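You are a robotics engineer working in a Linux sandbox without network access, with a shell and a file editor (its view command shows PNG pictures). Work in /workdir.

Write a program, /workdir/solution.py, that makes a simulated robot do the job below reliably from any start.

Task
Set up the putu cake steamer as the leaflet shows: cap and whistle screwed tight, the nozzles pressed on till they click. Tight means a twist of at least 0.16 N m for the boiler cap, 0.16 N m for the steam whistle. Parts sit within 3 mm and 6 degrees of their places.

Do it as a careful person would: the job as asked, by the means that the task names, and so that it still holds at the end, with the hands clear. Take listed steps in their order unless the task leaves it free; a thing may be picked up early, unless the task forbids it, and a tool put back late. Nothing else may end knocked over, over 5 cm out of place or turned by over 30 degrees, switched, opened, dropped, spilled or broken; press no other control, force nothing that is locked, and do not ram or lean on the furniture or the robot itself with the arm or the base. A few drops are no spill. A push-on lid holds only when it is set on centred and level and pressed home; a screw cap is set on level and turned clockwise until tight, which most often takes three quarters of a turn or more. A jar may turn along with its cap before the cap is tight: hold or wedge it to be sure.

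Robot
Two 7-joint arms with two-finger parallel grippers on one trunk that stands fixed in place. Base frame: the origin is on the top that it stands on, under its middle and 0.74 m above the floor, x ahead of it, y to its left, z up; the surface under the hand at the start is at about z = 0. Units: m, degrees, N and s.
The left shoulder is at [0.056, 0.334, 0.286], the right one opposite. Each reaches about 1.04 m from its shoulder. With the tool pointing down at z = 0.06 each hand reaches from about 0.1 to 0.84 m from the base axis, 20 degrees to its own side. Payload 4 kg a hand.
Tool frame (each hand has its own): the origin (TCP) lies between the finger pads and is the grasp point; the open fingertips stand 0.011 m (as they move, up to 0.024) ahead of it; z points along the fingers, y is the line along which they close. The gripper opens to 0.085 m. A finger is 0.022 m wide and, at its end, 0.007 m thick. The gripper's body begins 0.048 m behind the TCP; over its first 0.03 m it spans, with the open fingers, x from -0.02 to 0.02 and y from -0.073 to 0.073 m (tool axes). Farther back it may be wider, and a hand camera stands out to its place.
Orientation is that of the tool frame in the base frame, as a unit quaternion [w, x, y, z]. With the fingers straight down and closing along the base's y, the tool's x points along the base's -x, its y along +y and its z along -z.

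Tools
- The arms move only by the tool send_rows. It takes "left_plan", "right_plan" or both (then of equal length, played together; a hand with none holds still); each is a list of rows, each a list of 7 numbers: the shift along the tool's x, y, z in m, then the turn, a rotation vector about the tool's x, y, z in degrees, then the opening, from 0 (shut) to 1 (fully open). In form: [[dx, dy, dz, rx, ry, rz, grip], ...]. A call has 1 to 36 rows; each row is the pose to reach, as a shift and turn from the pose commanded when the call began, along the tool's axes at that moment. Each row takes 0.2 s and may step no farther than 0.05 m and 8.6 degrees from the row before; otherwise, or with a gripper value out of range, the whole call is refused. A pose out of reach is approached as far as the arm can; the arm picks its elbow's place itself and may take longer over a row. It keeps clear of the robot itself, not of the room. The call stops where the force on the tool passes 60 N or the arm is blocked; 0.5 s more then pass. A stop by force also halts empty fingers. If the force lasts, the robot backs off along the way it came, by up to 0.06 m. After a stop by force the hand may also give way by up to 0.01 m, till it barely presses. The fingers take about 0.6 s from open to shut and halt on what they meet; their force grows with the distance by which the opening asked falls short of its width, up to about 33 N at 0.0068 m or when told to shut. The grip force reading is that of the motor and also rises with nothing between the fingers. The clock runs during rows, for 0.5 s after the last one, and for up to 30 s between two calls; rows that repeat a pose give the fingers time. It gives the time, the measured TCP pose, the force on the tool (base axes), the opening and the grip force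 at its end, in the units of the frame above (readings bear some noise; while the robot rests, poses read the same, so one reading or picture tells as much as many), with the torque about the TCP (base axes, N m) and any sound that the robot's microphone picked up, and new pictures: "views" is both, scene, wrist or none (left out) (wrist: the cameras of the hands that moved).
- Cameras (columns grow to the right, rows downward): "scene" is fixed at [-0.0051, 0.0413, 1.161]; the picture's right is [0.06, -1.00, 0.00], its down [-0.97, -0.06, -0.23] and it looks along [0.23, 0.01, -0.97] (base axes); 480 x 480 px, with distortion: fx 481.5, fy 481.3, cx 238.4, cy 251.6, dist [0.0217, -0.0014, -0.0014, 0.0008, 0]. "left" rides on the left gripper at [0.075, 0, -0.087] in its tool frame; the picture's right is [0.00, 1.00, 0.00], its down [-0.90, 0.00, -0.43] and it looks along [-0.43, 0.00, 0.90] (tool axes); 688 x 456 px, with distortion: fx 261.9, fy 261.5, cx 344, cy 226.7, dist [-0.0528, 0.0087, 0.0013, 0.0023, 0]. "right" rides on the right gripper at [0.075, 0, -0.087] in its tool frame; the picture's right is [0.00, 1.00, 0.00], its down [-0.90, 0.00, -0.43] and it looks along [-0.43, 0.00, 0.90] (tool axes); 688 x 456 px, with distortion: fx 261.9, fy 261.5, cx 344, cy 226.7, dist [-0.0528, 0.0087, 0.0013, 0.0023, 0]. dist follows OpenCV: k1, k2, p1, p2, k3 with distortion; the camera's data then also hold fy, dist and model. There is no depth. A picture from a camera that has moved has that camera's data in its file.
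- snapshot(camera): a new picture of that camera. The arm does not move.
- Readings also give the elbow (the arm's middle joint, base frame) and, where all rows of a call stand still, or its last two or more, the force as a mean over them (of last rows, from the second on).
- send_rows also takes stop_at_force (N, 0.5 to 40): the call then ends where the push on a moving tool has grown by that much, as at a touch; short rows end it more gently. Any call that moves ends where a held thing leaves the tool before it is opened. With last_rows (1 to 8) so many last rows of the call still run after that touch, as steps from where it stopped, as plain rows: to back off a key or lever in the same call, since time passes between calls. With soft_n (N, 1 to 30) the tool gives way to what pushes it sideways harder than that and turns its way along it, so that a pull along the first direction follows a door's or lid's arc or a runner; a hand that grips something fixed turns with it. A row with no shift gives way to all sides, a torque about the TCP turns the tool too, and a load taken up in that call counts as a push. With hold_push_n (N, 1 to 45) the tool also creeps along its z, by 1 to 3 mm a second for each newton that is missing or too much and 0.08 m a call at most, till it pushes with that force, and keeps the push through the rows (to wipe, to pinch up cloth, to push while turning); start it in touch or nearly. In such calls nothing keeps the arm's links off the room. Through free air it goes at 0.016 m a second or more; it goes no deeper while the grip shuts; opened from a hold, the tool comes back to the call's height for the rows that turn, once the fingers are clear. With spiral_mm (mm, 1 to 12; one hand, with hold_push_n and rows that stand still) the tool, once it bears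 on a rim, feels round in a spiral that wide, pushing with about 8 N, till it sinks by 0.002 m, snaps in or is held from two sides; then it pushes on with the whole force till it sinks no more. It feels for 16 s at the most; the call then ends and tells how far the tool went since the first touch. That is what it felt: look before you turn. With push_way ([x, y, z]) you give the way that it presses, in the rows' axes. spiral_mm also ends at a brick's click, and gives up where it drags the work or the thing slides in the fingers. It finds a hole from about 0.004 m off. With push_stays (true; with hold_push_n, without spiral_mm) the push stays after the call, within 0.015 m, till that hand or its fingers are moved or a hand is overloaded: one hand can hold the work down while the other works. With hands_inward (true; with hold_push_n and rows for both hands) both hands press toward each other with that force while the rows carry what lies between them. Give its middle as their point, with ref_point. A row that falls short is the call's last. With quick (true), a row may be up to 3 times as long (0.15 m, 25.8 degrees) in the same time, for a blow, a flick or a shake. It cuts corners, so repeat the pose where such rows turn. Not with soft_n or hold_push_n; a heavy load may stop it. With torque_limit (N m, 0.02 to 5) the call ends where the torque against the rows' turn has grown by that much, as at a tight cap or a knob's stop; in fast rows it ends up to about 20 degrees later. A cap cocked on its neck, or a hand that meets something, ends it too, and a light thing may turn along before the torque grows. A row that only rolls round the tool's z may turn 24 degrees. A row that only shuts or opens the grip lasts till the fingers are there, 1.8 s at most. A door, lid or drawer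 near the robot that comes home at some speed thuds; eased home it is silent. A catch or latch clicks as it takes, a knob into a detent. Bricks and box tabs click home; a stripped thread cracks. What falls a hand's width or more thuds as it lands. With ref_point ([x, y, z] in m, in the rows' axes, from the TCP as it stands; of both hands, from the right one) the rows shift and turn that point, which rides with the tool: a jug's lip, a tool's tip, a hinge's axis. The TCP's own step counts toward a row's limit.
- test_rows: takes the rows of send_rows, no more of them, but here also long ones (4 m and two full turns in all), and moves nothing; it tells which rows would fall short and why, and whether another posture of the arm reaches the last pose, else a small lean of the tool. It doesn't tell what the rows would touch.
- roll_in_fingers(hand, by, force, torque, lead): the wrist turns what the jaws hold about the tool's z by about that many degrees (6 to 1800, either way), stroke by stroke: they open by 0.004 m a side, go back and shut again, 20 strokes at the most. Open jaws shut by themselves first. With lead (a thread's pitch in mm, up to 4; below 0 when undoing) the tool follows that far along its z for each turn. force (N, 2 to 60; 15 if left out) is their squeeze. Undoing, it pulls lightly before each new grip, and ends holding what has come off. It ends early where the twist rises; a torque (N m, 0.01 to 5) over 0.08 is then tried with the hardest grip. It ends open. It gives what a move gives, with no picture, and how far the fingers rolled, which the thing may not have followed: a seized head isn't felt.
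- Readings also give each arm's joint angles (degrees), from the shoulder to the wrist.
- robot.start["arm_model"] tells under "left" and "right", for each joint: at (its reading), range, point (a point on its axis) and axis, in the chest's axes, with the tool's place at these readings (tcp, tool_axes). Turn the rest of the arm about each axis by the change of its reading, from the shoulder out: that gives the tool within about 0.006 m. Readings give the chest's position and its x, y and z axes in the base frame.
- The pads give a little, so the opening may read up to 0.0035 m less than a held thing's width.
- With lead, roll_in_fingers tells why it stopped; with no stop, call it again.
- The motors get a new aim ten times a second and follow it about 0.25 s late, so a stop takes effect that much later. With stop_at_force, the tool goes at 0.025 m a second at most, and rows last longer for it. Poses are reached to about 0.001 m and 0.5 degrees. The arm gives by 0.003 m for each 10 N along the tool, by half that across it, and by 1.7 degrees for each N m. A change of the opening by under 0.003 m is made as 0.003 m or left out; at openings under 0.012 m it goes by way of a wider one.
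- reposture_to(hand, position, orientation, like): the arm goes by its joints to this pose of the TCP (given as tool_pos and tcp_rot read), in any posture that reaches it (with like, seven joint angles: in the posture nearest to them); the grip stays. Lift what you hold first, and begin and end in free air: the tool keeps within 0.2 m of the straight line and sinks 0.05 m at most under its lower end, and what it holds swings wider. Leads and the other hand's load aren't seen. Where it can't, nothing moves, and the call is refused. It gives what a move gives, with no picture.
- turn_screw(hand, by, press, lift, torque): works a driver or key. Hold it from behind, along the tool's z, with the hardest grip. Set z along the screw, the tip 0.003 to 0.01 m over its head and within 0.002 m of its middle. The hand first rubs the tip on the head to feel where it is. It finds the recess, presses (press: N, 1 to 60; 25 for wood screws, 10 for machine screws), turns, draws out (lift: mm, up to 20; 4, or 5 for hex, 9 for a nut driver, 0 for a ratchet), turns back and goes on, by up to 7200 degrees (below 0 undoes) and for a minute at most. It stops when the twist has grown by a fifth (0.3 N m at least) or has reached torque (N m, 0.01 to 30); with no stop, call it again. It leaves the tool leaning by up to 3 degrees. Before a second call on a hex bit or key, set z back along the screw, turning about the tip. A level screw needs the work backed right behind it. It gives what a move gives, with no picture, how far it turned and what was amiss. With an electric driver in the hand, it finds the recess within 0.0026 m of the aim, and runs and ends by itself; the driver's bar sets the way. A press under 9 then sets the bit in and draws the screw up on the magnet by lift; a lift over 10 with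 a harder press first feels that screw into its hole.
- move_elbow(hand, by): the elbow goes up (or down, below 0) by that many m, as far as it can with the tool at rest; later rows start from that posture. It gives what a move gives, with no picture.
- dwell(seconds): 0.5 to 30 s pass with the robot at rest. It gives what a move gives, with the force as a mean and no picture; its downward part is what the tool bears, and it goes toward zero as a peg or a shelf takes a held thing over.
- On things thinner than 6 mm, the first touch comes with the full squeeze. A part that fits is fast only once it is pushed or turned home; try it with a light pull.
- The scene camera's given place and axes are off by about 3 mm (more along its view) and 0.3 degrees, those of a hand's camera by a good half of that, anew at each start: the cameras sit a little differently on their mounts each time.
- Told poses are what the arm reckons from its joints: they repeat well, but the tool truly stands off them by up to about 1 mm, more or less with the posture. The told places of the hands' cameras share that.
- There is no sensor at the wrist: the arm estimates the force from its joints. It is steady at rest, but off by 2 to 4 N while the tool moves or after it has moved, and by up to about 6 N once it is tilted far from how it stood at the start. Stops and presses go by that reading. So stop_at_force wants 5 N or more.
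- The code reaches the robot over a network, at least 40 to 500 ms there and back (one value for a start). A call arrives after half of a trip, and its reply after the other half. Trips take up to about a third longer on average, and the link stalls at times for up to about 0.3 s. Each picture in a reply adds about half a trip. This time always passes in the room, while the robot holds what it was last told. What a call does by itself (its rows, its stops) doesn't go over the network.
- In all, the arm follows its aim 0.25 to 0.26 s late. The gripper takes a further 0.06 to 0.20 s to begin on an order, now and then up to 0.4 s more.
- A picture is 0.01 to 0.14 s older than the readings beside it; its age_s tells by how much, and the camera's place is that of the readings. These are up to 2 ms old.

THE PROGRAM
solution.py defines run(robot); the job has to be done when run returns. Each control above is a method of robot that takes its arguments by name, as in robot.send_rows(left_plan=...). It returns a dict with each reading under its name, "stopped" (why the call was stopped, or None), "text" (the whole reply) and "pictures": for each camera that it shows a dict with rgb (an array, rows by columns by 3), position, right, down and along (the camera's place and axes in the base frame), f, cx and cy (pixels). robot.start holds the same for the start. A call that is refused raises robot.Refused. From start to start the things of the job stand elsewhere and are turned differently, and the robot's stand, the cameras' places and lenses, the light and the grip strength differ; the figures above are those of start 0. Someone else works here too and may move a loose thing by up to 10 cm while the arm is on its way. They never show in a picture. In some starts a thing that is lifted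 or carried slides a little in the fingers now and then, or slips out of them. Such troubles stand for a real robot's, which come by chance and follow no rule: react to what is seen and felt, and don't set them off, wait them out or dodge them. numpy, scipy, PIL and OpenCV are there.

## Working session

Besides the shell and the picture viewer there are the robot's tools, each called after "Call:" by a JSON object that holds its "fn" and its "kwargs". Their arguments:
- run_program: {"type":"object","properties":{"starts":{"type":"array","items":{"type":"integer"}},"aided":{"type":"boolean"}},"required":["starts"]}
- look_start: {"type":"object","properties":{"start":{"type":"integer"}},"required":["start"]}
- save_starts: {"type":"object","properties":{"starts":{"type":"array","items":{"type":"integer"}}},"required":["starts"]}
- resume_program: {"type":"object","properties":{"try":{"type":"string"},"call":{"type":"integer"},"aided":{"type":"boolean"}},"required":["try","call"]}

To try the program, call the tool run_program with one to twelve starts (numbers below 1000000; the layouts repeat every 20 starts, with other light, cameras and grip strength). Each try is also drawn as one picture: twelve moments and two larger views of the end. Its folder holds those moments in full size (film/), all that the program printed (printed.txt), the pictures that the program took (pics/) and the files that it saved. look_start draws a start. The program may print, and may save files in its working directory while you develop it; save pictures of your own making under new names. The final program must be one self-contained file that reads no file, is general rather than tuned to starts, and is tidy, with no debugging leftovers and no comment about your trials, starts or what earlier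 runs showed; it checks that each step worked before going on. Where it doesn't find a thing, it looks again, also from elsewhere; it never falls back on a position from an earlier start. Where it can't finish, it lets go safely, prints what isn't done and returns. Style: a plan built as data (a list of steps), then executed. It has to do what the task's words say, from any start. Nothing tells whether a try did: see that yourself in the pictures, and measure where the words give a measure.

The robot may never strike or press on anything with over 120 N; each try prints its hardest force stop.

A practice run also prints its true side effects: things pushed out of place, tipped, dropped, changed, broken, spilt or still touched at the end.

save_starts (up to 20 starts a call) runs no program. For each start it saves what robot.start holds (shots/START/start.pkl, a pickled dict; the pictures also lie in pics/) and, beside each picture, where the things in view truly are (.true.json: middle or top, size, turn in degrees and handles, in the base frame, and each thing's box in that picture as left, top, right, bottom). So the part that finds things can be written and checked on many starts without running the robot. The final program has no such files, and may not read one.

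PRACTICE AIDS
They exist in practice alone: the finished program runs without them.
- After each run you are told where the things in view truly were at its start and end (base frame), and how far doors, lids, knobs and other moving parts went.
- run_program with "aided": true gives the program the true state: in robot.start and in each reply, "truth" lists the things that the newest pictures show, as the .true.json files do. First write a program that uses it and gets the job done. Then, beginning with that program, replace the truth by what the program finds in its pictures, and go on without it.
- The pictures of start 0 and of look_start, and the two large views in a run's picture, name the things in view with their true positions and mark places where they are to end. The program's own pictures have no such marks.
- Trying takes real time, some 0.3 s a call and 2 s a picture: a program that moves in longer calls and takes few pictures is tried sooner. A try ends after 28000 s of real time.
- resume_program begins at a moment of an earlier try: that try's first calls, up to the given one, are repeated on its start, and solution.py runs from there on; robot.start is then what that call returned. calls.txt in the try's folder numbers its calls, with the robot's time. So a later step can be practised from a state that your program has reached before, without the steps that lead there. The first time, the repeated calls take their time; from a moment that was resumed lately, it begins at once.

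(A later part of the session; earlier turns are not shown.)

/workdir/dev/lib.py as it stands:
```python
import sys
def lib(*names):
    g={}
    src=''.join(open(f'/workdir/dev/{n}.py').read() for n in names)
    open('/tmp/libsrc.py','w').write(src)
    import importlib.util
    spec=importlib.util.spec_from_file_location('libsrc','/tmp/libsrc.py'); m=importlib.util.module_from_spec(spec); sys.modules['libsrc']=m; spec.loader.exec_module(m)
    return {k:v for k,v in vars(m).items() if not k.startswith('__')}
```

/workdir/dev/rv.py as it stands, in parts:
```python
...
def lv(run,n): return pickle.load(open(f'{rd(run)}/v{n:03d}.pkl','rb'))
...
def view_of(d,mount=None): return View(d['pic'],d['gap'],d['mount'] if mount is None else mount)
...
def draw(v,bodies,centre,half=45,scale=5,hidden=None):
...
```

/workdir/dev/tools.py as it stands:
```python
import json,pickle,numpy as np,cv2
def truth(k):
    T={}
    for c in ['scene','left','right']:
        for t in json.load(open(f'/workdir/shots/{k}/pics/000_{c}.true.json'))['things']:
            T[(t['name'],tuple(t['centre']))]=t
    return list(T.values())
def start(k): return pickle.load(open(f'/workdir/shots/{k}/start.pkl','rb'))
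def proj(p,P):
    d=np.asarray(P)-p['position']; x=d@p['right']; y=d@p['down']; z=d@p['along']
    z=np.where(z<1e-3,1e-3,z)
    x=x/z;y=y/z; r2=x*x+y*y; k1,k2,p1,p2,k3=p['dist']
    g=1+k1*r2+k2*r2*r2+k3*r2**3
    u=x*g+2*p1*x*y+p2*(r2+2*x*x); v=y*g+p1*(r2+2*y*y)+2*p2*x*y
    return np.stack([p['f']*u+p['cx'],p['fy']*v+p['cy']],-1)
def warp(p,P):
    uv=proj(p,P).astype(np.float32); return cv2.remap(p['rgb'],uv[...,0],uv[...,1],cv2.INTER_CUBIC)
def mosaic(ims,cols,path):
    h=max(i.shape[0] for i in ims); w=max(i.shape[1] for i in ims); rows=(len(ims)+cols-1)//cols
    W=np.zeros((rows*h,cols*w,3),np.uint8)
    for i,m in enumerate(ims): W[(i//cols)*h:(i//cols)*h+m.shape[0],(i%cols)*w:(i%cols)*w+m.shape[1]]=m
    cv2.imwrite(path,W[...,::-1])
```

```bash
cd /workdir/dev; export OMP_NUM_THREADS=1; cat > t_a.py <<'E'
from rv import *
ims=[]
for n,c in ((40,[0.226,0.25,0.02]),(41,[0.226,0.25,0.02]),(42,[0.226,0.25,0.02]),(44,[0.226,0.25,0.02]),(45,[0.226,0.25,0.02]),(46,[0.226,0.25,0.02])):
    d=lv('024_start5',n); v=view_of(d)
    ims.append(draw(v,[],c,half=70,scale=3))
    print(n,[ (t['name'],t['centre'],t['tilt'],t['yaw']) for t in d['truth'] if 'tray' in t['name'] and 'white' in t['name'] or ('nozzle' in t['name'] and t['centre'][2]<0.1)])
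cv2.imwrite('/tmp/a.png',np.vstack([np.hstack(ims[:3]),np.hstack(ims[3:])])[...,::-1])
print(d['trays'])
E
python t_a.py; sed -n 1,199p m3_shapes.py
```

```text
40 [('steam nozzle', [0.227, 0.25, 0.023], 0, -92.0), ('white tray', [0.32, 0.396, 0.007], 0, -92.0)]
41 [('steam nozzle', [0.226, 0.25, 0.023], 0, -92.0), ('white tray', [0.32, 0.395, 0.007], 0, -92.0)]
42 [('steam nozzle', [0.225, 0.25, 0.031], 9, -93.0), ('white tray', [0.321, 0.393, 0.007], 0, -93.0)]
44 [('steam nozzle', [0.225, 0.25, 0.031], 9, -93.0), ('white tray', [0.321, 0.393, 0.007], 0, -93.0)]
45 [('steam nozzle', [0.225, 0.25, 0.031], 9, -93.0), ('white tray', [0.321, 0.393, 0.007], 0, -93.0)]
46 [('steam nozzle', [0.226, 0.249, 0.031], 10, -93.0), ('white tray', [0.321, 0.392, 0.007], 0, -93.0)]
[(array([ 0.316, -0.222,  0.   ]), array([[ 1.   ,  0.001,  0.   ],
       [-0.001,  1.   ,  0.   ],
       [ 0.   ,  0.   ,  1.   ]])), (array([0.321, 0.396, 0.   ]), array([[ 0.999,  0.039,  0.   ],
       [-0.039,  0.999,  0.   ],
       [ 0.   ,  0.   ,  1.   ]]))]
# ---------------------------------------------------------------- the things of the job

class Solid:
    """A solid of revolution about its z axis, given by its profile of (radius, height) in mm."""

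    def __init__(self, profile, bore=0.0, marks=(), faint=()):
        self.profile, self.bore = np.array(profile) / 1000, bore / 1000
        self.height, self.radius = self.profile[-1, 1], self.profile[:, 0].max()
        rings = [r for r in profile if r not in faint] + list(marks)
        self.rings = np.array(rings + ([(bore, 0), (bore, profile[-1][1])] if bore else [])) / 1000
        self.drums = []
        for (r0, z0), (r1, z1) in zip(self.profile, self.profile[1:]):
            if z1 > z0 and self.drums and self.drums[-1][0] == max(r0, r1):
                self.drums[-1][2] = z1
            elif z1 > z0:
                self.drums.append([max(r0, r1), z0, z1])

    def radius_at(self, z):
        heights = self.profile[:, 1] + 1e-7 * np.arange(len(self.profile))
        return np.interp(z, heights, self.profile[:, 0], left=0, right=0)

    def distance(self, points):
        r, z = np.hypot(points[..., 0], points[..., 1]), points[..., 2]
        return np.min([outside(r - radius, np.maximum(low - z, z - high)) for radius, low, high in self.drums], 0)

    def blocks(self, points, eye):
        """Which points the solid hides from the eye."""
        steps = np.geomspace(0.001, 0.09, 22)[:, None]
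        along = points[:, None] + unit(eye - points)[:, None] * steps
        r, z = np.hypot(along[..., 0], along[..., 1]), along[..., 2]
        solid = np.minimum(self.radius_at(z - 2e-4), self.radius_at(z + 2e-4))
        return ((r < solid - 1e-4) & (r > self.bore * 1.01 - 1e-9)).any(1)

    def edges(self, eye):
        """Points and tangents of the rims and outlines that the eye sees."""
        points, tangents = [], []
        for r, z in self.rings:
            a = np.linspace(0, 2 * np.pi, int(10 + r * 2000), endpoint=False)
            points.append(np.c_[r * np.cos(a), r * np.sin(a), np.full_like(a, z)])
            tangents.append(np.c_[-np.sin(a), np.cos(a), 0 * a])
        for (r0, z0), (r1, z1) in zip(self.profile, self.profile[1:]):
            if r0 == r1 and np.hypot(*eye[:2]) > 1.2 * r0:
                z = np.linspace(z0, z1, int((z1 - z0) / 0.0025) + 3)[1:-1]
                for side in (-1, 1):
                    a = np.arctan2(eye[1], eye[0]) + side * np.arccos(r0 / np.hypot(*eye[:2]))
                    points.append(np.c_[r0 * np.cos(a) + 0 * z, r0 * np.sin(a) + 0 * z, z])
                    tangents.append(np.tile(UP, (len(z), 1)))
        points, tangents = np.vstack(points), np.vstack(tangents)
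        shown = ~self.blocks(points, eye)
        return points[shown], tangents[shown]

    def skin(self, eye):
        """Points spread evenly over the outer faces that are turned to the eye."""
        outline = np.vstack([[self.bore, 0], self.profile, [self.bore, self.height]])
        sides = np.diff(outline, axis=0)
        run = np.r_[0, np.cumsum(np.linalg.norm(sides, axis=1) * (outline[1:, 0] + outline[:-1, 0]) + 1e-9)]
        at, a = (np.arange(400) + 0.5) / 400 * run[-1], np.arange(400) * 2.39996
        r, z = np.interp(at, run, outline[:, 0]), np.interp(at, run, outline[:, 1])
        dr, dz = unit(sides)[np.searchsorted(run, at) - 1].T
        points, normals = np.c_[r * np.cos(a), r * np.sin(a), z], np.c_[dz * np.cos(a), dz * np.sin(a), -dr]
        points = points[(unit(eye - points) * normals).sum(1) > 0.45]
        return points[~self.blocks(points, eye)]


class Box:
    """A box between two corners."""

    def __init__(self, low, high):
        self.middle, self.half = np.add(low, high) / 2, np.subtract(high, low) / 2

    def distance(self, points):
        return outside(*np.moveaxis(np.abs(points - self.middle) - self.half, -1, 0))


def outside(*overshoots):
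    """The signed distance from a shape, given how far a point overshoots each of its square bounds."""
    return np.sqrt(sum(np.maximum(o, 0) ** 2 for o in overshoots)) + np.minimum(np.max(overshoots, 0), 0)


def rectangle(half_x, half_y, z, corner):
    """The straight sides of a level rectangle with rounded corners."""
    x, y = half_x - corner, half_y - corner
    sides = [[(-x, s * half_y, z), (x, s * half_y, z)] for s in (-1, 1)]
    return np.array(sides + [[(s * half_x, -y, z), (s * half_x, y, z)] for s in (-1, 1)])


@dataclass(eq=False)
class Kind:
    """A kind of part: how it looks, how it can come to rest, and where the fingers take it."""
    name: str
    solid: Solid
    hues: tuple         # bounds of its hue (0 is yellow, 90 red); none for bare steel
    rests: tuple        # tilts of its axis in which it comes to rest; it is laid out in the first
    perches: tuple      # tilts in which it can be put down for a new grip
    grip: tuple         # height on its axis, and how far the fingertips reach beyond that
    lying_grip: tuple


BRASS = (-12, 24)
TUBE = Solid([(21, 0), (21, 75)], bore=16)
CAP = Kind("boiler cap", Solid([(20, 0), (21.5, 1.5), (21.5, 14.5), (19.5, 16.5)], faint=[(20, 0)]),
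           (40, 110), (0, 180), (0, 90), (0.008, 0.004), (0.008, 0.008))
WHISTLE = Kind("steam whistle", Solid([(14, 0), (14, 17), (7.5, 20), (7.5, 67), (4.5, 70)],
                                      marks=[(7.5, 37.3), (7.5, 40.5)]),
               BRASS, (97, 0), (97, 0), (0.009, 0.005), (0.036, 0.007))
NOZZLE = Kind("steam nozzle", Solid([(13, 0), (13, 15), (23.5, 15), (23.5, 22), (2.7, 22), (2.7, 36)],
                                    faint=[(13, 15), (2.7, 22)]),
              BRASS, (0, 50, 145), (0, 50), (0.0185, 0.0075), (0.0185, 0.007))
DISC = Kind("sieve disc", Solid([(15, 0), (15, 9), (13.8, 10.5), (13, 11)], bore=3.7, faint=[(15, 9), (13, 11)]),
            (), (0, 180), (0, 90), (0.0045, 0.003), (0.0055, 0.006))
GREEN_TUBE = Kind("green tube", TUBE, (-45, -3), (0, 90), (0, 90), (0.055, 0.014), (0.05, 0.009))
YELLOW_TUBE = Kind("yellow tube", TUBE, (0, 27), (0, 90), (0, 90), (0.055, 0.014), (0.05, 0.009))

BOILER_TOP = 0.115
BOILER_BOXES = [Box((-0.128, -0.085, 0), (0.128, 0.085, BOILER_TOP)), Box((-0.12, -0.095, 0), (0.12, 0.095, 0.02))]
BOILER_RIM = Outline(rectangle(0.127, 0.084, 0.112, 0.008), 0.012)
NECK = Solid([(16, 0), (16, 18.5), (14, 20)], faint=[(16, 0)])
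STUD = Solid([(11, 0), (11, 4), (4.8, 4), (4.8, 13.6), (3.9, 14.5)], faint=[(4.8, 4), (4.8, 13.6)])
STUB = Solid([(4.8, 0), (4.8, 10.2), (3.1, 11.7)], faint=[(4.8, 10.2)])
# What stands on the boiler's top, and where in the boiler's own axes.
SOCKETS = {"neck": (NECK, (-0.075, 0.045)), "stud": (STUD, (0.075, 0.045)),
           "stub 1": (STUB, (-0.093, -0.042)), "stub 2": (STUB, (-0.031, -0.042)),
           "stub 3": (STUB, (0.031, -0.042)), "stub 4": (STUB, (0.093, -0.042))}

TRAY_FLOOR, TRAY_HALF = 0.004, np.array([0.135, 0.15])
TRAY_RIM = Outline(np.vstack([rectangle(*TRAY_HALF - inset, 0.013, 0.02) for inset in (0.0005, 0.005)]), 0.02)
TRAY_WALLS = [Box((*(s * TRAY_HALF - 0.007 * (s > 0)), 0), (*(e * TRAY_HALF + 0.007 * (e < 0)), 0.018))
              for s, e in np.array([[(-1, -1), (-1, 1)], [(1, -1), (1, 1)], [(-1, -1), (1, -1)], [(-1, 1), (1, 1)]])]
LEAFLET_SLOPE = turn([0, 1, 0], 26.8)
LEAFLET_BOARD = Box((0, -0.21, 0), (0.15, 0.21, 0.297))
LEAFLET_RIM = Outline(np.array([[(0, -0.21, 0), (0, 0.21, 0)]] + [[(0, y, 0), (0, y, 0.29)] for y in (-0.21, 0.21)]),
                      0.024)


@dataclass(eq=False)
class Thing:
    """A part with the middle of its base and its axis, in the base frame or in a tool's."""
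    kind: Kind
    origin: np.ndarray
    axis: np.ndarray

    @property
    def middle(self):
        return self.origin + self.axis * self.kind.solid.height / 2

    @property
    def tilt(self):
        return angle_between(self.axis, UP)

    @property
    def stands(self):
        return not 25 < self.tilt < 160

    @property
    def grip(self):
        return self.kind.grip if self.stands else self.kind.lying_grip

    @property
    def body(self):
        return self.kind.solid, self.origin, turn_between(UP, self.axis)

    @property
    def lowest(self):
        r, z = self.kind.solid.profile.T
        return self.origin[2] + np.min(z * self.axis[2] - r * np.hypot(*self.axis[:2]))

    def nudged(self, values):
        """The thing shifted by the first three values and turned about its middle by the others."""
        axis = turn(values[3:], 1) @ self.axis
        return Thing(self.kind, self.middle + values[:3] - axis * self.kind.solid.height / 2, axis)

    def turned_over(self):
        return Thing(self.kind, self.origin + self.axis * self.kind.solid.height, -self.axis)

    def overlaps(self, other):
        return np.linalg.norm(self.middle - other.middle) < self.kind.solid.radius + other.kind.solid.radius - 0.004

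    def outline(self, eye):
        """The points of its edges that the eye sees."""
        solid, origin, frame = self.body
        return origin + solid.edges((eye - origin) @ frame)[0] @ frame.T

    def skin(self, eye):
        solid, origin, frame = self.body
        return origin + solid.skin((eye - origin) @ frame) @ frame.T

    def carried(self, position, frame):
        return Thing(self.kind, position + frame @ self.origin, frame @ self.axis)

    def seen_from(self, position, frame):
        return Thing(self.kind, (self.origin - position) @ frame, self.axis @ frame)


def resting(kind, place, tilt, heading=0.0):
    """A part that rests on the given place, with its middle over it."""
    axis = turn(UP, heading) @ turn([0, 1, 0], tilt) @ UP
    thing = Thing(kind, np.asarray(place, float) - axis * kind.solid.height / 2, axis)
    return Thing(kind, thing.origin + UP * (place[2] - thing.lowest), axis)
```

View /tmp/a.png

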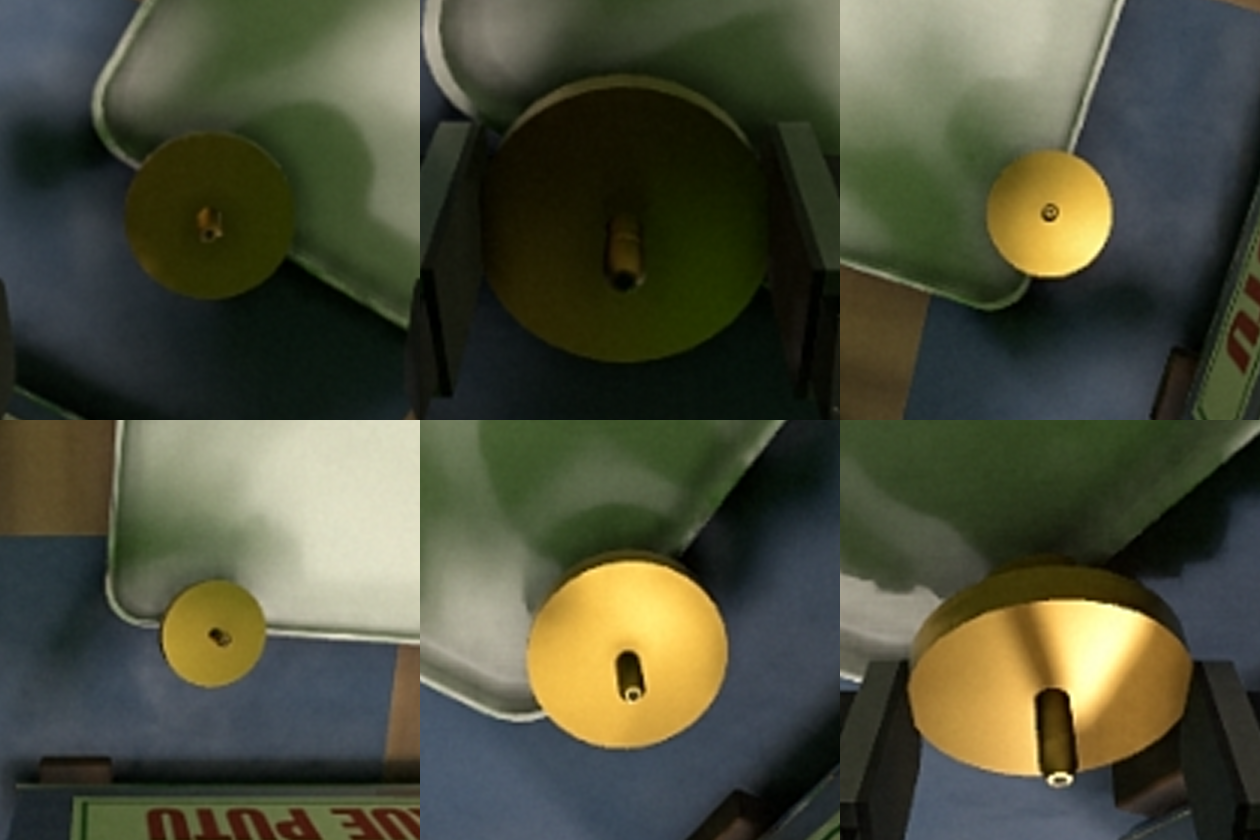

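```bash
cd /workdir/dev; ls; ls /workdir/runs | tr '\n' ' '; for f in ex5.py ex6.py ex7.py ex8.py ex9.py; do echo "== $f"; head -c 1500 $f 2>/dev/null; done
```

```text
bak
base.py
data.py
dbg.py
ex1.py
ex10.py
ex11.py
ex2.py
ex3.py
ex3b.py
ex4.py
ex5.py
ex6.py
ex7.py
ex8.py
ex9.py
fake.py
fake2.py
final.py
kin0.py
learn_boiler.py
learn_grip.py
lib.py
m1_geo.py
m2_view.py
m3_shapes.py
m4_arm.py
m5_room.py
m6_hand.py
m7_job.py
mk.sh
mkset.py
rv.py
slides.py
t_a.py
t_disc.py
t_face.py
t_find.py
t_pin.py
t_slide.py
t_slide2.py
tools.py
vh.py
x_.py
002_start0 003_start0 004_start0 006_start1 006_start10 006_start12 006_start16 006_start17 006_start18 006_start4 006_start5 006_start7 006_start8 007_start0 008_start0 009_start0 010_start0 011_start0 012_start0 013_start0 014_start0 015_start0 016_start0 016_start1 016_start2 017_start1 017_start5 018_start1 018_start5 019_start1 020_start1 021_start1 021_start5 022_start2 022_start3 022_start4 022_start5 022_start6 022_start7 023_start10 023_start11 023_start12 023_start13 023_start14 023_start9 024_start1 024_start11 024_start14 024_start3 024_start5 024_start7 == ex5.py
def run(robot):
    x=X(robot); h='left'; x.grip[h]=0.75
    x.K={n:Kinematics(robot.start['arm_model'][n],np.array(robot.start['chest position'])) for n in HANDS}
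    B=turn(UP,94); c=np.array([0.27,0.018,0])
    at=lambda a,b,z: c+B@np.array([a,b,z])/1000
    def tr(tag):
        x.snap(h,tag); x.log(tag,[(t['name'],t['centre'],t['yaw'],t['tilt'],t['foot_top_z']) for t in x.truth if t['centre'][2]>0.1 and 'nozz' in t['name']])
    def show(tag):
        r=x.last; x.log(tag,r[h+'_tool_pos'],'F',r[h+'_wrist_force'],'gap',r[h+'_finger_gap'],r['stopped'],{k:v for k,v in r.items() if not k.startswith(('left','right','chest','truth','text','pict','stopped','time','arm_'))})
    x.grip[h]=0
    for k,(xy,sx,off,sp) in enumerate([((0.31,0.239),93,0,0),((0.314,0.404),31,0.002,4),((0.24,0.306),-31,0.002,0),((0.24,0.44),-93,0.0035,5)]):
        yaw=[-45,-45,-45,-20][k]; R=tool_frame(yaw,25)
        if k:
            x.rep(h,[*xy,0.22],R)
            p,R=x.pick(h,xy,0.014,0.047,yaw,25)
            x.move(h,p+UP*0.2,R)
        else: p=np.array([0.3113,0.2377,0.038])+np.array([0,0,-0.007])
        d=p-np.array([*xy,0.004])
        R=tool_frame(94,25); q=at(sx,-42,115)+turn(UP,94-yaw)@d+np.array([off,0,0])
        x.rep(h,q+UP*0.08,R); x.move(h,q+UP*0.02,R,hold=1);x.move(h,q+UP*0.015,R,hold=2); tr(f'noz{k}0')
        n=min([t for t in x.truth if 'nozz' in t['name']],key=lambda t:np.linalg.norm(np.array(t['centre'])-x.pose(h)[0]))
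        corr=at(sx,-42,0)+np.array([off,0,0])-np.array(n['c== ex6.py
def run(robot):
    x=X(robot); h='right'; x.grip['left']=0.8
    B=turn(UP,94); c=np.array([0.27,0.018,0])
    at=lambda a,b,z: c+B@np.array([a,b,z])/1000
    def tr(tag,kind):
        x.snap(h,tag); x.log(tag,[(t['centre'],t['tilt'],t['foot_top_z']) for t in x.truth if t['centre'][2]>0.1 and kind in t['name']])
    def show(tag):
        r=x.last; x.log(tag,r[h+'_tool_pos'],'F',r[h+'_wrist_force'],'gap',r[h+'_finger_gap'],r['stopped'],{k:v for k,v in r.items() if not k.startswith(('left','right','chest','truth','text','pict','stopped','time','arm_'))})
    x.move('left',x.pose('left')[0]+UP*0.05); x.rep('left',[0.3,0.3,0.3],tool_frame(60,10))
    jobs=[('disc',(0.284,-0.268),93,0.002,3,0,0),('disc',(0.221,-0.279),31,0.0015,0,50,25),('disc',(0.24,-0.369),-93,0.0,3,60,25),
          ('tube',(0.362,-0.298),93,0.002,3,45,0),('tube',(0.298,-0.361),31,0.0015,0,45,20),('tube',(0.373,-0.16),-93,0.0,3,-20,20)]
    for k,(kind,xy,sx,off,sp,yaw,lean) in enumerate(jobs):
        if k==0: yaw,lean=-40,12
        R=tool_frame(yaw,lean); w,zt=(0.03,0.0055) if kind=='disc' else (0.042,0.045)
        x.rep(h,[*xy,0.24],R,(0,-20,20,-45,45))
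        p,R=x.pick(h,xy,zt,w,yaw,lean)
        x.move(h,p+UP*0.22,R)
        d=p-np.array([*xy,0.004])
        R=tool_frame(94,lean); q=at(sx,-42,137)+turn(UP,94-yaw)@d+np.array([off,0,0])
        x.rep(h,q+UP*0.1,R); x.move(h,q+UP*0.025,R,hold=1);x.move(h,q+UP*0.018,R,hold=2); tr(f'{kind}{k}0',kind)
        n=min([t for t in x.truth if kind in t['name']]== ex7.py

def _exp(robot):
    job = Job(robot); room = job.room
    k = 1 if any('boiler' in t['name'] and abs(t['centre'][0]-0.3)<0.002 and abs(t['centre'][1]-0.043)<0.002 for t in robot.start['truth']) else 5
    T = robot.start['truth']; b = [t for t in T if t['name']=='steamer boiler'][0]
    room.boiler = (np.array(b['centre'])*[1,1,0], turn(UP, b['yaw'])); room.walls['left'] = wall_body(LEVEL[1], 0.64); room.leaflet=(LEAFLET_BOARD, np.array([0.488,0.3,0]), LEAFLET_SLOPE)
    if k == 1: thing, hand, yaw = Thing(GREEN_TUBE, np.array([0.449,-0.169,0.005]), UP), job.hands[1], 0
    else: thing, hand, yaw = Thing(NOZZLE, np.array([0.227,0.25,0.005]), UP), job.hands[0], 0
    def tr(tag):
        r = robot.snapshot(camera='scene'); r2 = robot.snapshot(camera=hand.name); TT = r['truth'] + r2['truth']
        L('TRUTH', tag, [(t['name'][:5], t['centre'], t['tilt'], t['yaw']) for t in TT if ('tray' in t['name'] and t['centre'][1]*thing.origin[1]>0) or np.linalg.norm(np.array(t['centre'][:2])-thing.origin[:2])<0.03][:3])
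    hand.other.rest()
    P, F, _ = grip_poses(thing, 0.005, [0])
    w = best_way(hand, hand.options([(P+UP*r, F) for r in (0, LIFT)], grip_width(thing)+GRIP_PLAY), (P, F), thing=thing)
    hand.set_gap(grip_width(thing)+GRIP_PLAY); hand.travel(w.posture); tr('above')
    t = [t for t in _st['truth'] if 'tray' in t['name']]
    ty = min(t, key=lambda t: abs(t['centre'][1]-thing.origin[1])); fr = turn(UP, ty['yaw']+90); p = (thing.origin-ty['centre'])@fr
    along = fr[:== ex8.py

def _exp(robot):
    job = Job(robot); room = job.room; job.survey()
    caught = [t for t in room.loose if room.catching_tray(t)]
    _print('caught', [_th(t) for t in caught])
    for t in caught[:1]:
        step = [s for s in PLAN if s.kind is t.kind][0]
        job.seek = lambda kind: [t]
        job.take(step)
        job.holder.other.rest()
        L([(t['name'], t['centre'], t['tilt']) for t in robot.snapshot(camera=job.holder.name)['truth'] if 'tray' in t['name']])
def run(robot):
    try: _exp(_Spy(robot))
    except Exception: L(_tb.format_exc()); _print('CRASH', _tb.format_exc()[-300:])
== ex9.py

def _exp(robot):
    job = Job(robot); room = job.room; job.survey()
    thing = [t for t in room.loose if room.catching_tray(t)][0]; tray = room.catching_tray(thing)
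    step = [s for s in PLAN if s.kind is thing.kind][0]
    pin = way_to_pin(job.hands, thing, step, tray); hand = pin.hand.other
    def tr(tag):
        r2 = robot.snapshot(camera=hand.name); TT = r2['truth']; r = hand.call('dwell', seconds=0.5)
        L('TRUTH', tag, [(t['name'][:5], t['centre'], t['tilt'], t['yaw']) for t in TT if ('tray' in t['name'] and t['centre'][1]*thing.origin[1]>0) or np.linalg.norm(np.array(t['centre'][:2])-thing.origin[:2])<0.04][:3],
          'F', r[hand.name+'_wrist_force'], 'T', r[hand.name+'_ft_torque'], 'pin', r[pin.hand.name+'_wrist_force'], r[pin.hand.name+'_tool_pos'], 'at', hand.position, 'gap', hand.gap)
    with job.tray_held(pin):
        pin.hand.rise(-0.014, step=0.002)
        w = way_to_take([hand], [thing], step, [])
        hand.set_gap(grip_width(thing)+GRIP_PLAY); hand.travel(w.posture); job.reach_down(w); hand.set_gap(0); tr('gripped')
        p0, f0 = hand.commanded
        def go(p, f):
            hand.commanded = go.at; hand.move(p, f, step=0.002); go.at = p, f
        go.at = p0, f0
        go(p0+UP*0.02, f0); tr('pull 20')
        for i in range(2): hand.call('dwell', seconds=20); tr('dwell')
        for a in (12, -12, 0):
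            go(p0+UP*0.02, turn(UP, a)@f0); tr(f'twist {a}')
        for z in (0.026, 0.032, 0.038):
            go(p0+UP*z, f0); tr
```

```bash
cd /workdir/runs; for r in 021_start5 022_start5 021_start1 024_start1; do echo == $r; grep -E "hold_push_n': 17|dwel" $r/log.txt | grep -B1 -A0 dwel | grep dwel | cut -c1-110; done
```

```text
== 021_start5
  96.2 #26     dwel r  [0.2246, 0.2482, 0.0384] F [2.1, 6.6, -16.3] g 0.0464 q [68, 62, -4, 56, -4, 72, 141] 
 118.5 #28     dwel r  [0.2245, 0.2483, 0.0395] F [2.0, 6.3, -15.6] g 0.0464 q [68, 62, -4, 56, -4, 72, 141] 
 140.7 #30     dwel r  [0.2242, 0.2482, 0.0409] F [1.9, 6.3, -15.1] g 0.0464 q [68, 62, -4, 56, -4, 72, 141] 
 163.0 #32     dwel r  [0.224, 0.2481, 0.0418] F [1.9, 6.0, -15.1] g 0.0464 q [68, 62, -4, 56, -4, 72, 141] 
 185.2 #34     dwel r  [0.2239, 0.2483, 0.043] F [1.2, 5.1, -14.7] g 0.0464 q [68, 62, -4, 56, -4, 72, 141] 
 207.5 #36     dwel r  [0.2239, 0.2479, 0.0442] F [1.3, 5.3, -15.6] g 0.0464 q [68, 61, -4, 56, -4, 72, 141] 
 229.8 #38     dwel r  [0.2246, 0.2486, 0.0555] F [0.4, 0.0, 0.1] g 0.0461 q [68, 60, -4, 55, -4, 74, 141] 
== 022_start5
== 021_start1
  85.1 #24     dwel r  [0.4481, -0.1699, 0.07] F [2.9, -4.6, -15.7] g 0.0399 q [6, 37, 0, 110, -36, 42, 128] 
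 106.9 #26     dwel r  [0.4482, -0.1694, 0.0715] F [2.7, -4.2, -16.3] g 0.0399 q [6, 37, 0, 110, -36, 42, 128]
 128.6 #28     dwel r  [0.4482, -0.1695, 0.0727] F [2.0, -4.7, -14.5] g 0.0399 q [6, 37, 0, 110, -36, 43, 128]
 150.4 #30     dwel r  [0.448, -0.169, 0.0742] F [1.8, -5.1, -13.5] g 0.0399 q [6, 37, 0, 111, -36, 42, 128] 
 172.2 #32     dwel r  [0.4478, -0.1688, 0.0755] F [1.3, -4.3, -13.7] g 0.0399 q [6, 37, 0, 111, -36, 43, 128]
 194.0 #34     dwel r  [0.4473, -0.1671, 0.0835] F [-0.6, -1.8, 0.3] g 0.0399 q [6, 36, 0, 110, -35, 44, 128] 
== 024_start1
 743.1 #290     dwel r  [0.4048, -0.2651, 0.0297] F [-6.5, -3.6, 40.4] g 0.0 q [-19, 43, -21, 115, -4, 35, 126
 764.9 #292     dwel r  [0.4048, -0.2651, 0.0297] F [-6.4, -3.5, 40.5] g 0.0 q [-19, 43, -21, 115, -4, 35, 126
 786.6 #294     dwel r  [0.4049, -0.2651, 0.0297] F [-6.3, -3.4, 40.6] g 0.0 q [-19, 43, -21, 115, -4, 35, 126
 808.4 #296     dwel r  [0.4049, -0.265, 0.0297] F [-6.2, -3.3, 40.6] g 0.0 q [-19, 43, -21, 115, -4, 35, 126]
 830.2 #298     dwel r  [0.4049, -0.265, 0.0297] F [-6.2, -3.4, 40.6] g 0.0 q [-19, 43, -21, 115, -4, 35, 126]
 852.0 #300     dwel r  [0.4049, -0.265, 0.0297] F [-6.3, -3.6, 40.6] g 0.0 q [-19, 43, -21, 115, -4, 35, 126]
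```

```bash
cd /workdir/runs; grep -E " way " 021_start5/log.txt | cut -c1-200; grep -E " way " 021_start1/log.txt | cut -c1-200;  grep -B22 -E "hold_push_n': 40" 024_start1/log.txt | grep " way " | cut -c1-200; grep -E "TRUTH" 020_start1/log.txt 019_start1/log.txt 018_start5/log.txt| cut -c1-330 | head -40; cat ../dev/m4_arm.py | sed -n 1,60p
```

```text
  18.5 #12 way left cost 8.2 yaw -120 lean -20 [0.2641, 0.3756, 0.0305]    cpu 2.6
  56.0 #16 way right cost 4.3 yaw 30 lean 12 [0.2251, 0.2497, 0.0367]  steam nozzle o=[226.4, 250.2, 3.7] a=[0.011, 0.02, 1.0] TRUE err=[-0.4, 0.6, -1.3] tilt=0 yaw=-92.0 cpu 0.3
  63.5 #20 way right cost 3.3 yaw 30 lean 12 [0.2245, 0.2484, 0.0369]  steam nozzle o=[226.1, 248.9, 3.9] a=[-0.0, 0.022, 1.0] TRUE err=[-0.9, -0.7, -1.1] tilt=0 yaw=-92.0 cpu 0.3
 238.1 #42 REFUSED reposture_to it found no way there; nothing moved
 239.9 #43 REFUSED reposture_to it found no way there; nothing moved
 239.9 #43 REFUSED reposture_to it found no way there; nothing moved
 239.9 #43 REFUSED reposture_to it found no way there; nothing moved
Refused: it found no way there; nothing moved
<run_path>.StepFailed: the left arm refused to move: it found no way there; nothing moved
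  11.5 #10 way left cost 5.1 yaw -30 lean -20 [0.3059, -0.1757, 0.0304]    cpu 5.1
  48.5 #15 way right cost 8.8 yaw -75 lean 24 [0.4474, -0.1667, 0.0692]  green tube o=[447.8, -168.8, 4.3] a=[0.003, -0.0, 1.0] TRUE err=[-1.1, 0.2, -0.2] tilt=0 yaw=90.0 cpu 0.7
  53.3 #18 way right cost 7.9 yaw -75 lean 24 [0.4475, -0.1673, 0.0689]  green tube o=[448.0, -170.1, 4.0] a=[0.002, 0.013, 1.0] TRUE err=[-1.0, -0.7, -0.5] tilt=0 yaw=90.0 cpu 0.7
 688.3 #276 way right cost 4.5 yaw -60 lean 20 [0.4048, -0.2654, 0.0304]    cpu 7.7
 706.7 #280 way left cost 2.9 yaw -120 lean -14 [0.4463, -0.172, 0.0688]  green tube o=[447.9, -169.0, 4.6] a=[0.003, 0.001, 1.0] TRUE err=[-1.0, 0.0, 0.1] tilt=0 yaw=90.0 cpu 0.4
 712.1 #283 way left cost 1.8 yaw -120 lean -14 [0.4469, -0.1727, 0.0676]  green tube o=[448.4, -170.0, 3.4] a=[0.005, 0.006, 1.0] TRUE err=[-0.4, -0.8, -1.1] tilt=0 yaw=90.0 cpu 0.4
020_start1/log.txt:  70.0 #23 TRUTH gripped [('green', [0.448, -0.169, 0.042], 0, 90.0), ('black', [0.315, -0.27, 0.007], 0, -90.0)] F [1.7, 0.7, -1.1] T [0.41, -0.15, -0.07] pin [-7.2, -5.6, 58.2] [0.4157, -0.2373, 0.0297] at [0.4479, -0.1702, 0.0695] gap 0.0414
020_start1/log.txt:  74.2 #26 TRUTH pull 20 [('green', [0.448, -0.167, 0.043], 0, 90.0), ('black', [0.315, -0.269, 0.007], 0, -90.0)] F [7.3, -6.4, -22.2] T [0.05, -0.38, 0.02] pin [-7.0, -3.5, 58.6] [0.4154, -0.2359, 0.0298] at [0.4472, -0.1683, 0.07] gap 0.0414
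020_start1/log.txt:  96.0 #29 TRUTH dwell [('green', [0.448, -0.167, 0.045], 0, 90.0), ('black', [0.315, -0.269, 0.007], 0, -90.0)] F [6.1, -4.6, -22.8] T [0.12, -0.38, 0.0] pin [-6.9, -3.4, 58.5] [0.4154, -0.2359, 0.0298] at [0.4471, -0.1679, 0.0722] gap 0.0414
020_start1/log.txt: 117.8 #32 TRUTH dwell [('green', [0.448, -0.167, 0.046], 0, 90.0), ('black', [0.315, -0.269, 0.007], 0, -90.0)] F [5.4, -3.4, -22.2] T [0.21, -0.32, -0.01] pin [-6.9, -3.3, 58.3] [0.4154, -0.2359, 0.0298] at [0.4473, -0.1676, 0.0739] gap 0.0414
020_start1/log.txt: 120.2 #35 TRUTH twist 12 [('green', [0.448, -0.166, 0.047], 1, 90.0), ('black', [0.315, -0.269, 0.007], 0, -90.0)] F [4.5, -5.2, -18.3] T [-0.24, -0.2, -0.26] pin [-7.0, -3.3, 58.2] [0.4154, -0.2359, 0.0298] at [0.447, -0.1702, 0.0808] gap 0.0403
020_start1/log.txt: 122.8 #38 TRUTH twist -12 [('green', [0.448, -0.166, 0.047], 1, 90.0), ('black', [0.315, -0.269, 0.007], 0, -90.0)] F [-2.7, 1.3, -11.3] T [0.11, 0.24, 0.02] pin [-7.0, -3.3, 58.1] [0.4154, -0.2359, 0.0298] at [0.4455, -0.1702, 0.0864] gap 0.0403
020_start1/log.txt: 125.2 #41 TRUTH twist 0 [('green', [0.449, -0.166, 0.047], 2, 90.0), ('black', [0.315, -0.269, 0.007], 0, -90.0)] F [0.4, -2.3, -9.5] T [0.07, 0.11, -0.31] pin [-6.9, -3.4, 58.1] [0.4154, -0.2359, 0.0298] at [0.4468, -0.1705, 0.088] gap 0.041
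020_start1/log.txt: 127.8 #44 TRUTH pull 0.026 [('green', [0.448, -0.166, 0.047], 2, 90.0), ('black', [0.315, -0.269, 0.007], 0, -90.0)] F [1.5, -4.3, -16.0] T [0.02, 0.14, -0.22] pin [-7.0, -3.4, 58.2] [0.4154, -0.2359, 0.0298] at [0.4462, -0.1702, 0.0882] gap 0.041
020_start1/log.txt: 130.6 #47 TRUTH pull 0.032 [('green', [0.448, -0.166, 0.047], 2, 90.0), ('black', [0.315, -0.269, 0.007], 0, -90.0)] F [1.8, -3.2, -17.8] T [0.02, 0.12, -0.16] pin [-6.9, -3.4, 58.2] [0.4154, -0.2359, 0.0298] at [0.4465, -0.1695, 0.0934] gap 0.041
020_start1/log.txt: 134.0 #50 TRUTH pull 0.038 [('green', [0.447, -0.166, 0.047], 2, 90.0), ('black', [0.314, -0.269, 0.007], 0, -90.0)] F [0.1, -0.5, -0.7] T [0.12, 0.16, -0.17] pin [-2.3, -2.0, 2.5] [0.4153, -0.2358, 0.0301] at [0.4474, -0.1697, 0.1074] gap 0.0

# ---------------------------------------------------------------- the arms' kinematics and bulk

# Balls that cover the upright arm: (joints before it, height over the shoulder, sideways, radius).
ARM_BALLS = np.array(
    [(0, z, 0, 0.05) for z in (-0.26, -0.21, -0.16)]
    + [(1, -0.09, 0, 0.055), (1, 0, -0.03, 0.055), (1, 0, 0.03, 0.055)]
    + [(2, z, 0, 0.06) for z in (0.08, 0.14, 0.2)] + [(3, z, 0, 0.06) for z in (0.27, 0.34)]
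    + [(3, 0.42, -0.03, 0.055), (3, 0.42, 0.03, 0.055)]
    + [(4, z, 0, 0.052) for z in (0.5, 0.56, 0.62)] + [(5, 0.68, 0, 0.048)]
    + [(5, 0.735, -0.02, 0.045), (5, 0.735, 0.02, 0.045), (6, 0.79, 0, 0.046), (6, 0.84, 0, 0.042)])
COLUMN_BALLS = 6
ELBOW_SWINGS = (0, -20, 20, -42, 42)


def hand_balls(gap):
    """Balls (x, y, z, radius) in the tool frame that cover the gripper and its cameras."""
    tip, balls = fingertip(gap), []
    for side in (-1, 1):
        pad = side * (gap / 2 + 0.0035)
        balls += [(x, pad, tip - back, 0.0036) for x in (-0.0075, 0, 0.0075)
                  for back in (0.0036, 0.011, 0.019)]
        balls += [(x, pad + side * 0.006, tip - back, 0.009) for x in (-0.004, 0.004)
                  for back in (0.026, 0.036)]
        knuckle = np.array([pad + side * 0.014, tip - 0.048])
        for y, z in np.linspace(knuckle, [side * (0.05 + 0.06 * gap), -0.085], 3):
            balls += [(x, y, z, 0.014) for x in (-0.007, 0.007)]
    balls += [(0, y, -0.068, 0.021) for y in (-0.02, 0, 0.02)]
    balls += [(0, 0, -0.105, 0.042), (0, 0, -0.14, 0.044), (0, 0, -0.175, 0.042)]
    balls += [(0.08, 0, -0.098, 0.028), (0.055, 0, -0.115, 0.022)]
    balls += [(0.055, y, -0.158, 0.028) for y in (-0.028, 0, 0.028)]
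    return np.array(balls)


def axis_turns(axis, radians):
    k = np.cross(np.eye(3), axis)
    return np.eye(3) + np.sin(radians)[:, None, None] * k + (1 - np.cos(radians))[:, None, None] * (k @ k)


class Kinematics:
    """A 7-joint arm; joint angles are in radians, in arrays with one posture to a row."""

    def __init__(self, model, chest):
        self.points = np.array(model["point"]) + chest
        self.axes = unit(np.array(model["axis"]))
        self.tcp, self.tool = np.array(model["tcp"]) + chest, np.array(model["tool_axes"]).T
        self.limits = np.radians(model["range"]).T
        upright = self.forward(-np.radians([model["at"]]))
        self.tcp, self.tool, self.points, self.axes = (a[0] for a in upright[:4])
        self.shoulder = np.array([*self.points[0, :2], self.points[1, 2]])
        self.sense = np.sign(self.axes[:, 1] + self.axes[:, 2])
        self.upper, self.fore = np.diff(self.points[[1, 3, 5], 2])
        self.wrist_to_tcp = self.tcp[2] - self.points[5, 2]

    def forward(self, q):
        """TCP, tool axes, the joints' points and axes, and the centres of the arm's balls."""
        frame, shift = np.tile(np.eye(3), (len(q), 1, 1)), np.zeros((len(q), 3))
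        frames, shifts = [frame], [shift]
        for point, axis, angle in zip(self.points, self.axes, q.T):
            step = axis_turns(axis, angle)
```

```bash
cd /workdir/runs; for k in 3 1 14 11 7; do echo "== $k"; grep -n -E "FAIL|FIND|DRAW|REFUSED|confirm|survey|UNSURE" 024_start$k/log.txt | cut -c1-200; tail -1 024_start$k/log.txt | cut -c1-30; done
```

```text
== 3
11:  13.0 #10 survey cpu 21.0 13 things [[-1.12, -0.31, 0.52, 0.04, 0.02, -0.05], [-0.94, 0.55, 0.72, 0.06, -0.06, 0.01]]
27:  54.2 #18 DRAW [-0.0212, -0.0212, 0.0]
112: 237.0 #71 REFUSED reposture_to it found no way there; nothing moved
114: 239.8 #72 REFUSED reposture_to it found no way there; nothing moved
116: 241.6 #73 REFUSED reposture_to it found no way there; nothing moved
118: 242.9 #74 REFUSED reposture_to it found no way there; nothing moved
119: 242.9 #74 FAIL put the right arm refused to move: it found no way there; nothing moved
418: 656.2 #256 confirm False 1 refuted []
423: 662.3 #260 confirm False 2 refuted []
430: 669.5 #266 confirm True 4 refuted []
431: 669.5 #266 FIND sieve disc ('sieve disc o=[312.5, -436.6, 14.2] a=[-0.044, 0.015, -0.999]', 177, 'TRUE err=[-0.7, 0.5, -1.3] tilt=0 yaw=154.0') cpu 5
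451: 700.1 #277 FAIL take the fingers missed the sieve disc
459: 706.4 #284 confirm True 8 refuted []
460: 706.4 #284 FIND sieve disc ('sieve disc o=[374.0, -431.3, 3.3] a=[-0.011, -0.004, 1.0]', 1, 'TRUE err=[-0.1, 0.7, -1.2] tilt=0 yaw=163.0') cpu 4
543: 788.2 #331 aim offset [0.0076, 0.1558, 0.0] UNSURE TRUE err=[-0.1, -1.1, 3.4] tilt=1 yaw=-150.0
549: 791.0 #334 aim offset [0.2165, -0.1284, 0.0] UNSURE TRUE err=[0.2, -0.8, 3.3] tilt=1 yaw=-165.0
573: 816.4 #350 aim offset [0.2772, 0.0808, 0.0] UNSURE TRUE err=[-0.7, 1.3, 13.4] tilt=1 yaw=-165.0
578: 818.0 #352 aim offset [0.0973, -0.0374, 0.0] UNSURE TRUE err=[-0.1, 1.2, 13.4] tilt=1 yaw=-180.0
 926.4 #424     repo r  [0.215
== 1
11:  11.7 #10 survey cpu 19.5 14 things [[-0.2, 2.19, -1.19, 0.06, 0.05, 0.01], [-1.07, -1.6, 1.18, -0.0, 0.01, 0.06]]
195: 420.8 #129 FAIL take the fingers missed the steam nozzle
203: 429.1 #136 confirm True 18 refuted []
204: 429.1 #136 FIND steam nozzle ('steam nozzle o=[395.5, 247.3, 2.1] a=[0.006, 0.018, 1.0]', 1, 'TRUE err=[-0.4, -0.3, -1.9] tilt=0 yaw=160.0') cpu 9
 949.2 #360     repo l  [0.215
== 14
11:  13.1 #10 survey cpu 21.6 13 things [[-0.82, 0.39, 2.7, -0.02, 0.09, 0.08], [2.19, 1.89, -1.17, -0.13, 0.1, -0.06]]
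363: 597.7 #227 confirm False 1 refuted []
368: 604.6 #231 confirm False 1 refuted []
371: 607.5 #233 confirm False 2 refuted []
374: 610.1 #235 confirm False 2 refuted []
377: 614.6 #237 confirm False 2 refuted []
380: 617.0 #239 confirm False 2 refuted []
387: 625.2 #245 confirm True 4 refuted []
388: 625.2 #245 FIND sieve disc ('sieve disc o=[430.6, -439.6, 4.4] a=[0.005, 0.003, 1.0]', 0, 'TRUE err=[-0.3, -1.6, -0.1] tilt=0 yaw=27.0') cpu 9
405: 655.7 #253 DRAW [0.0, 0.03, 0.0]
421: 669.6 #259 DRAW [-0.0212, -0.0212, 0.0]
 832.1 #362     repo r  [0.215
== 11
12:  17.3 #11 survey cpu 21.7 13 things [[0.49, 0.29, -3.7, 0.14, 0.06, -0.1], [1.74, -0.64, -3.39, 0.02, 0.08, -0.1]]
30:  62.3 #19 DRAW [-0.0212, -0.0212, 0.0]
116: 254.3 #72 REFUSED reposture_to it found no way there; nothing moved
400: 671.0 #246 confirm True 4 refuted []
401: 671.0 #246 FIND sieve disc ('sieve disc o=[242.1, -151.4, 3.6] a=[0.003, -0.001, 1.0]', 0, 'TRUE err=[0.1, -1.4, -0.9] tilt=0 yaw=28.0') cpu 5
 855.7 #346     repo r  [0.215
== 7
11:  11.6 #10 survey cpu 19.0 12 things [[-0.16, -0.28, 0.15, 0.09, 0.14, -0.09], [-0.32, -0.78, -0.42, 0.08, 0.04, 0.07]]
239: 459.4 #154 aim offset [-0.1153, -0.0146, 0.0] UNSURE TRUE err=[0.7, 0.1, 5.9] tilt=2 yaw=26.0
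244: 460.9 #156 aim offset [-0.0176, -0.0087, 0.0] UNSURE TRUE err=[0.7, 0.5, 5.9] tilt=2 yaw=26.0
409: 630.1 #253 confirm True 4 refuted []
410: 630.1 #253 FIND sieve disc ('sieve disc o=[190.8, -170.4, 13.7] a=[-0.014, 0.002, -1.0]', 179, 'TRUE err=[0.7, 0.7, -1.8] tilt=0 yaw=180.0') cpu 4
429: 659.3 #264 aim offset [-0.0215, 0.1738, 0.0] UNSURE TRUE err=[-3.4, -0.1, 2.9] tilt=0 yaw=165.0
434: 661.1 #266 aim offset [0.3639, -0.2641, 0.0] UNSURE TRUE err=[-2.3, 1.7, 2.7] tilt=0 yaw=135.0
478: 710.0 #296 confirm True 2 refuted []
479: 710.0 #296 FIND sieve disc ('sieve disc o=[63.7, -224.3, -0.3] a=[0.009, 0.005, 1.0]', 1, 'TRUE err=[-0.3, 0.7, -0.8] tilt=0 yaw=-146.0') cpu 5
 897.4 #395     repo l  [0.215
```

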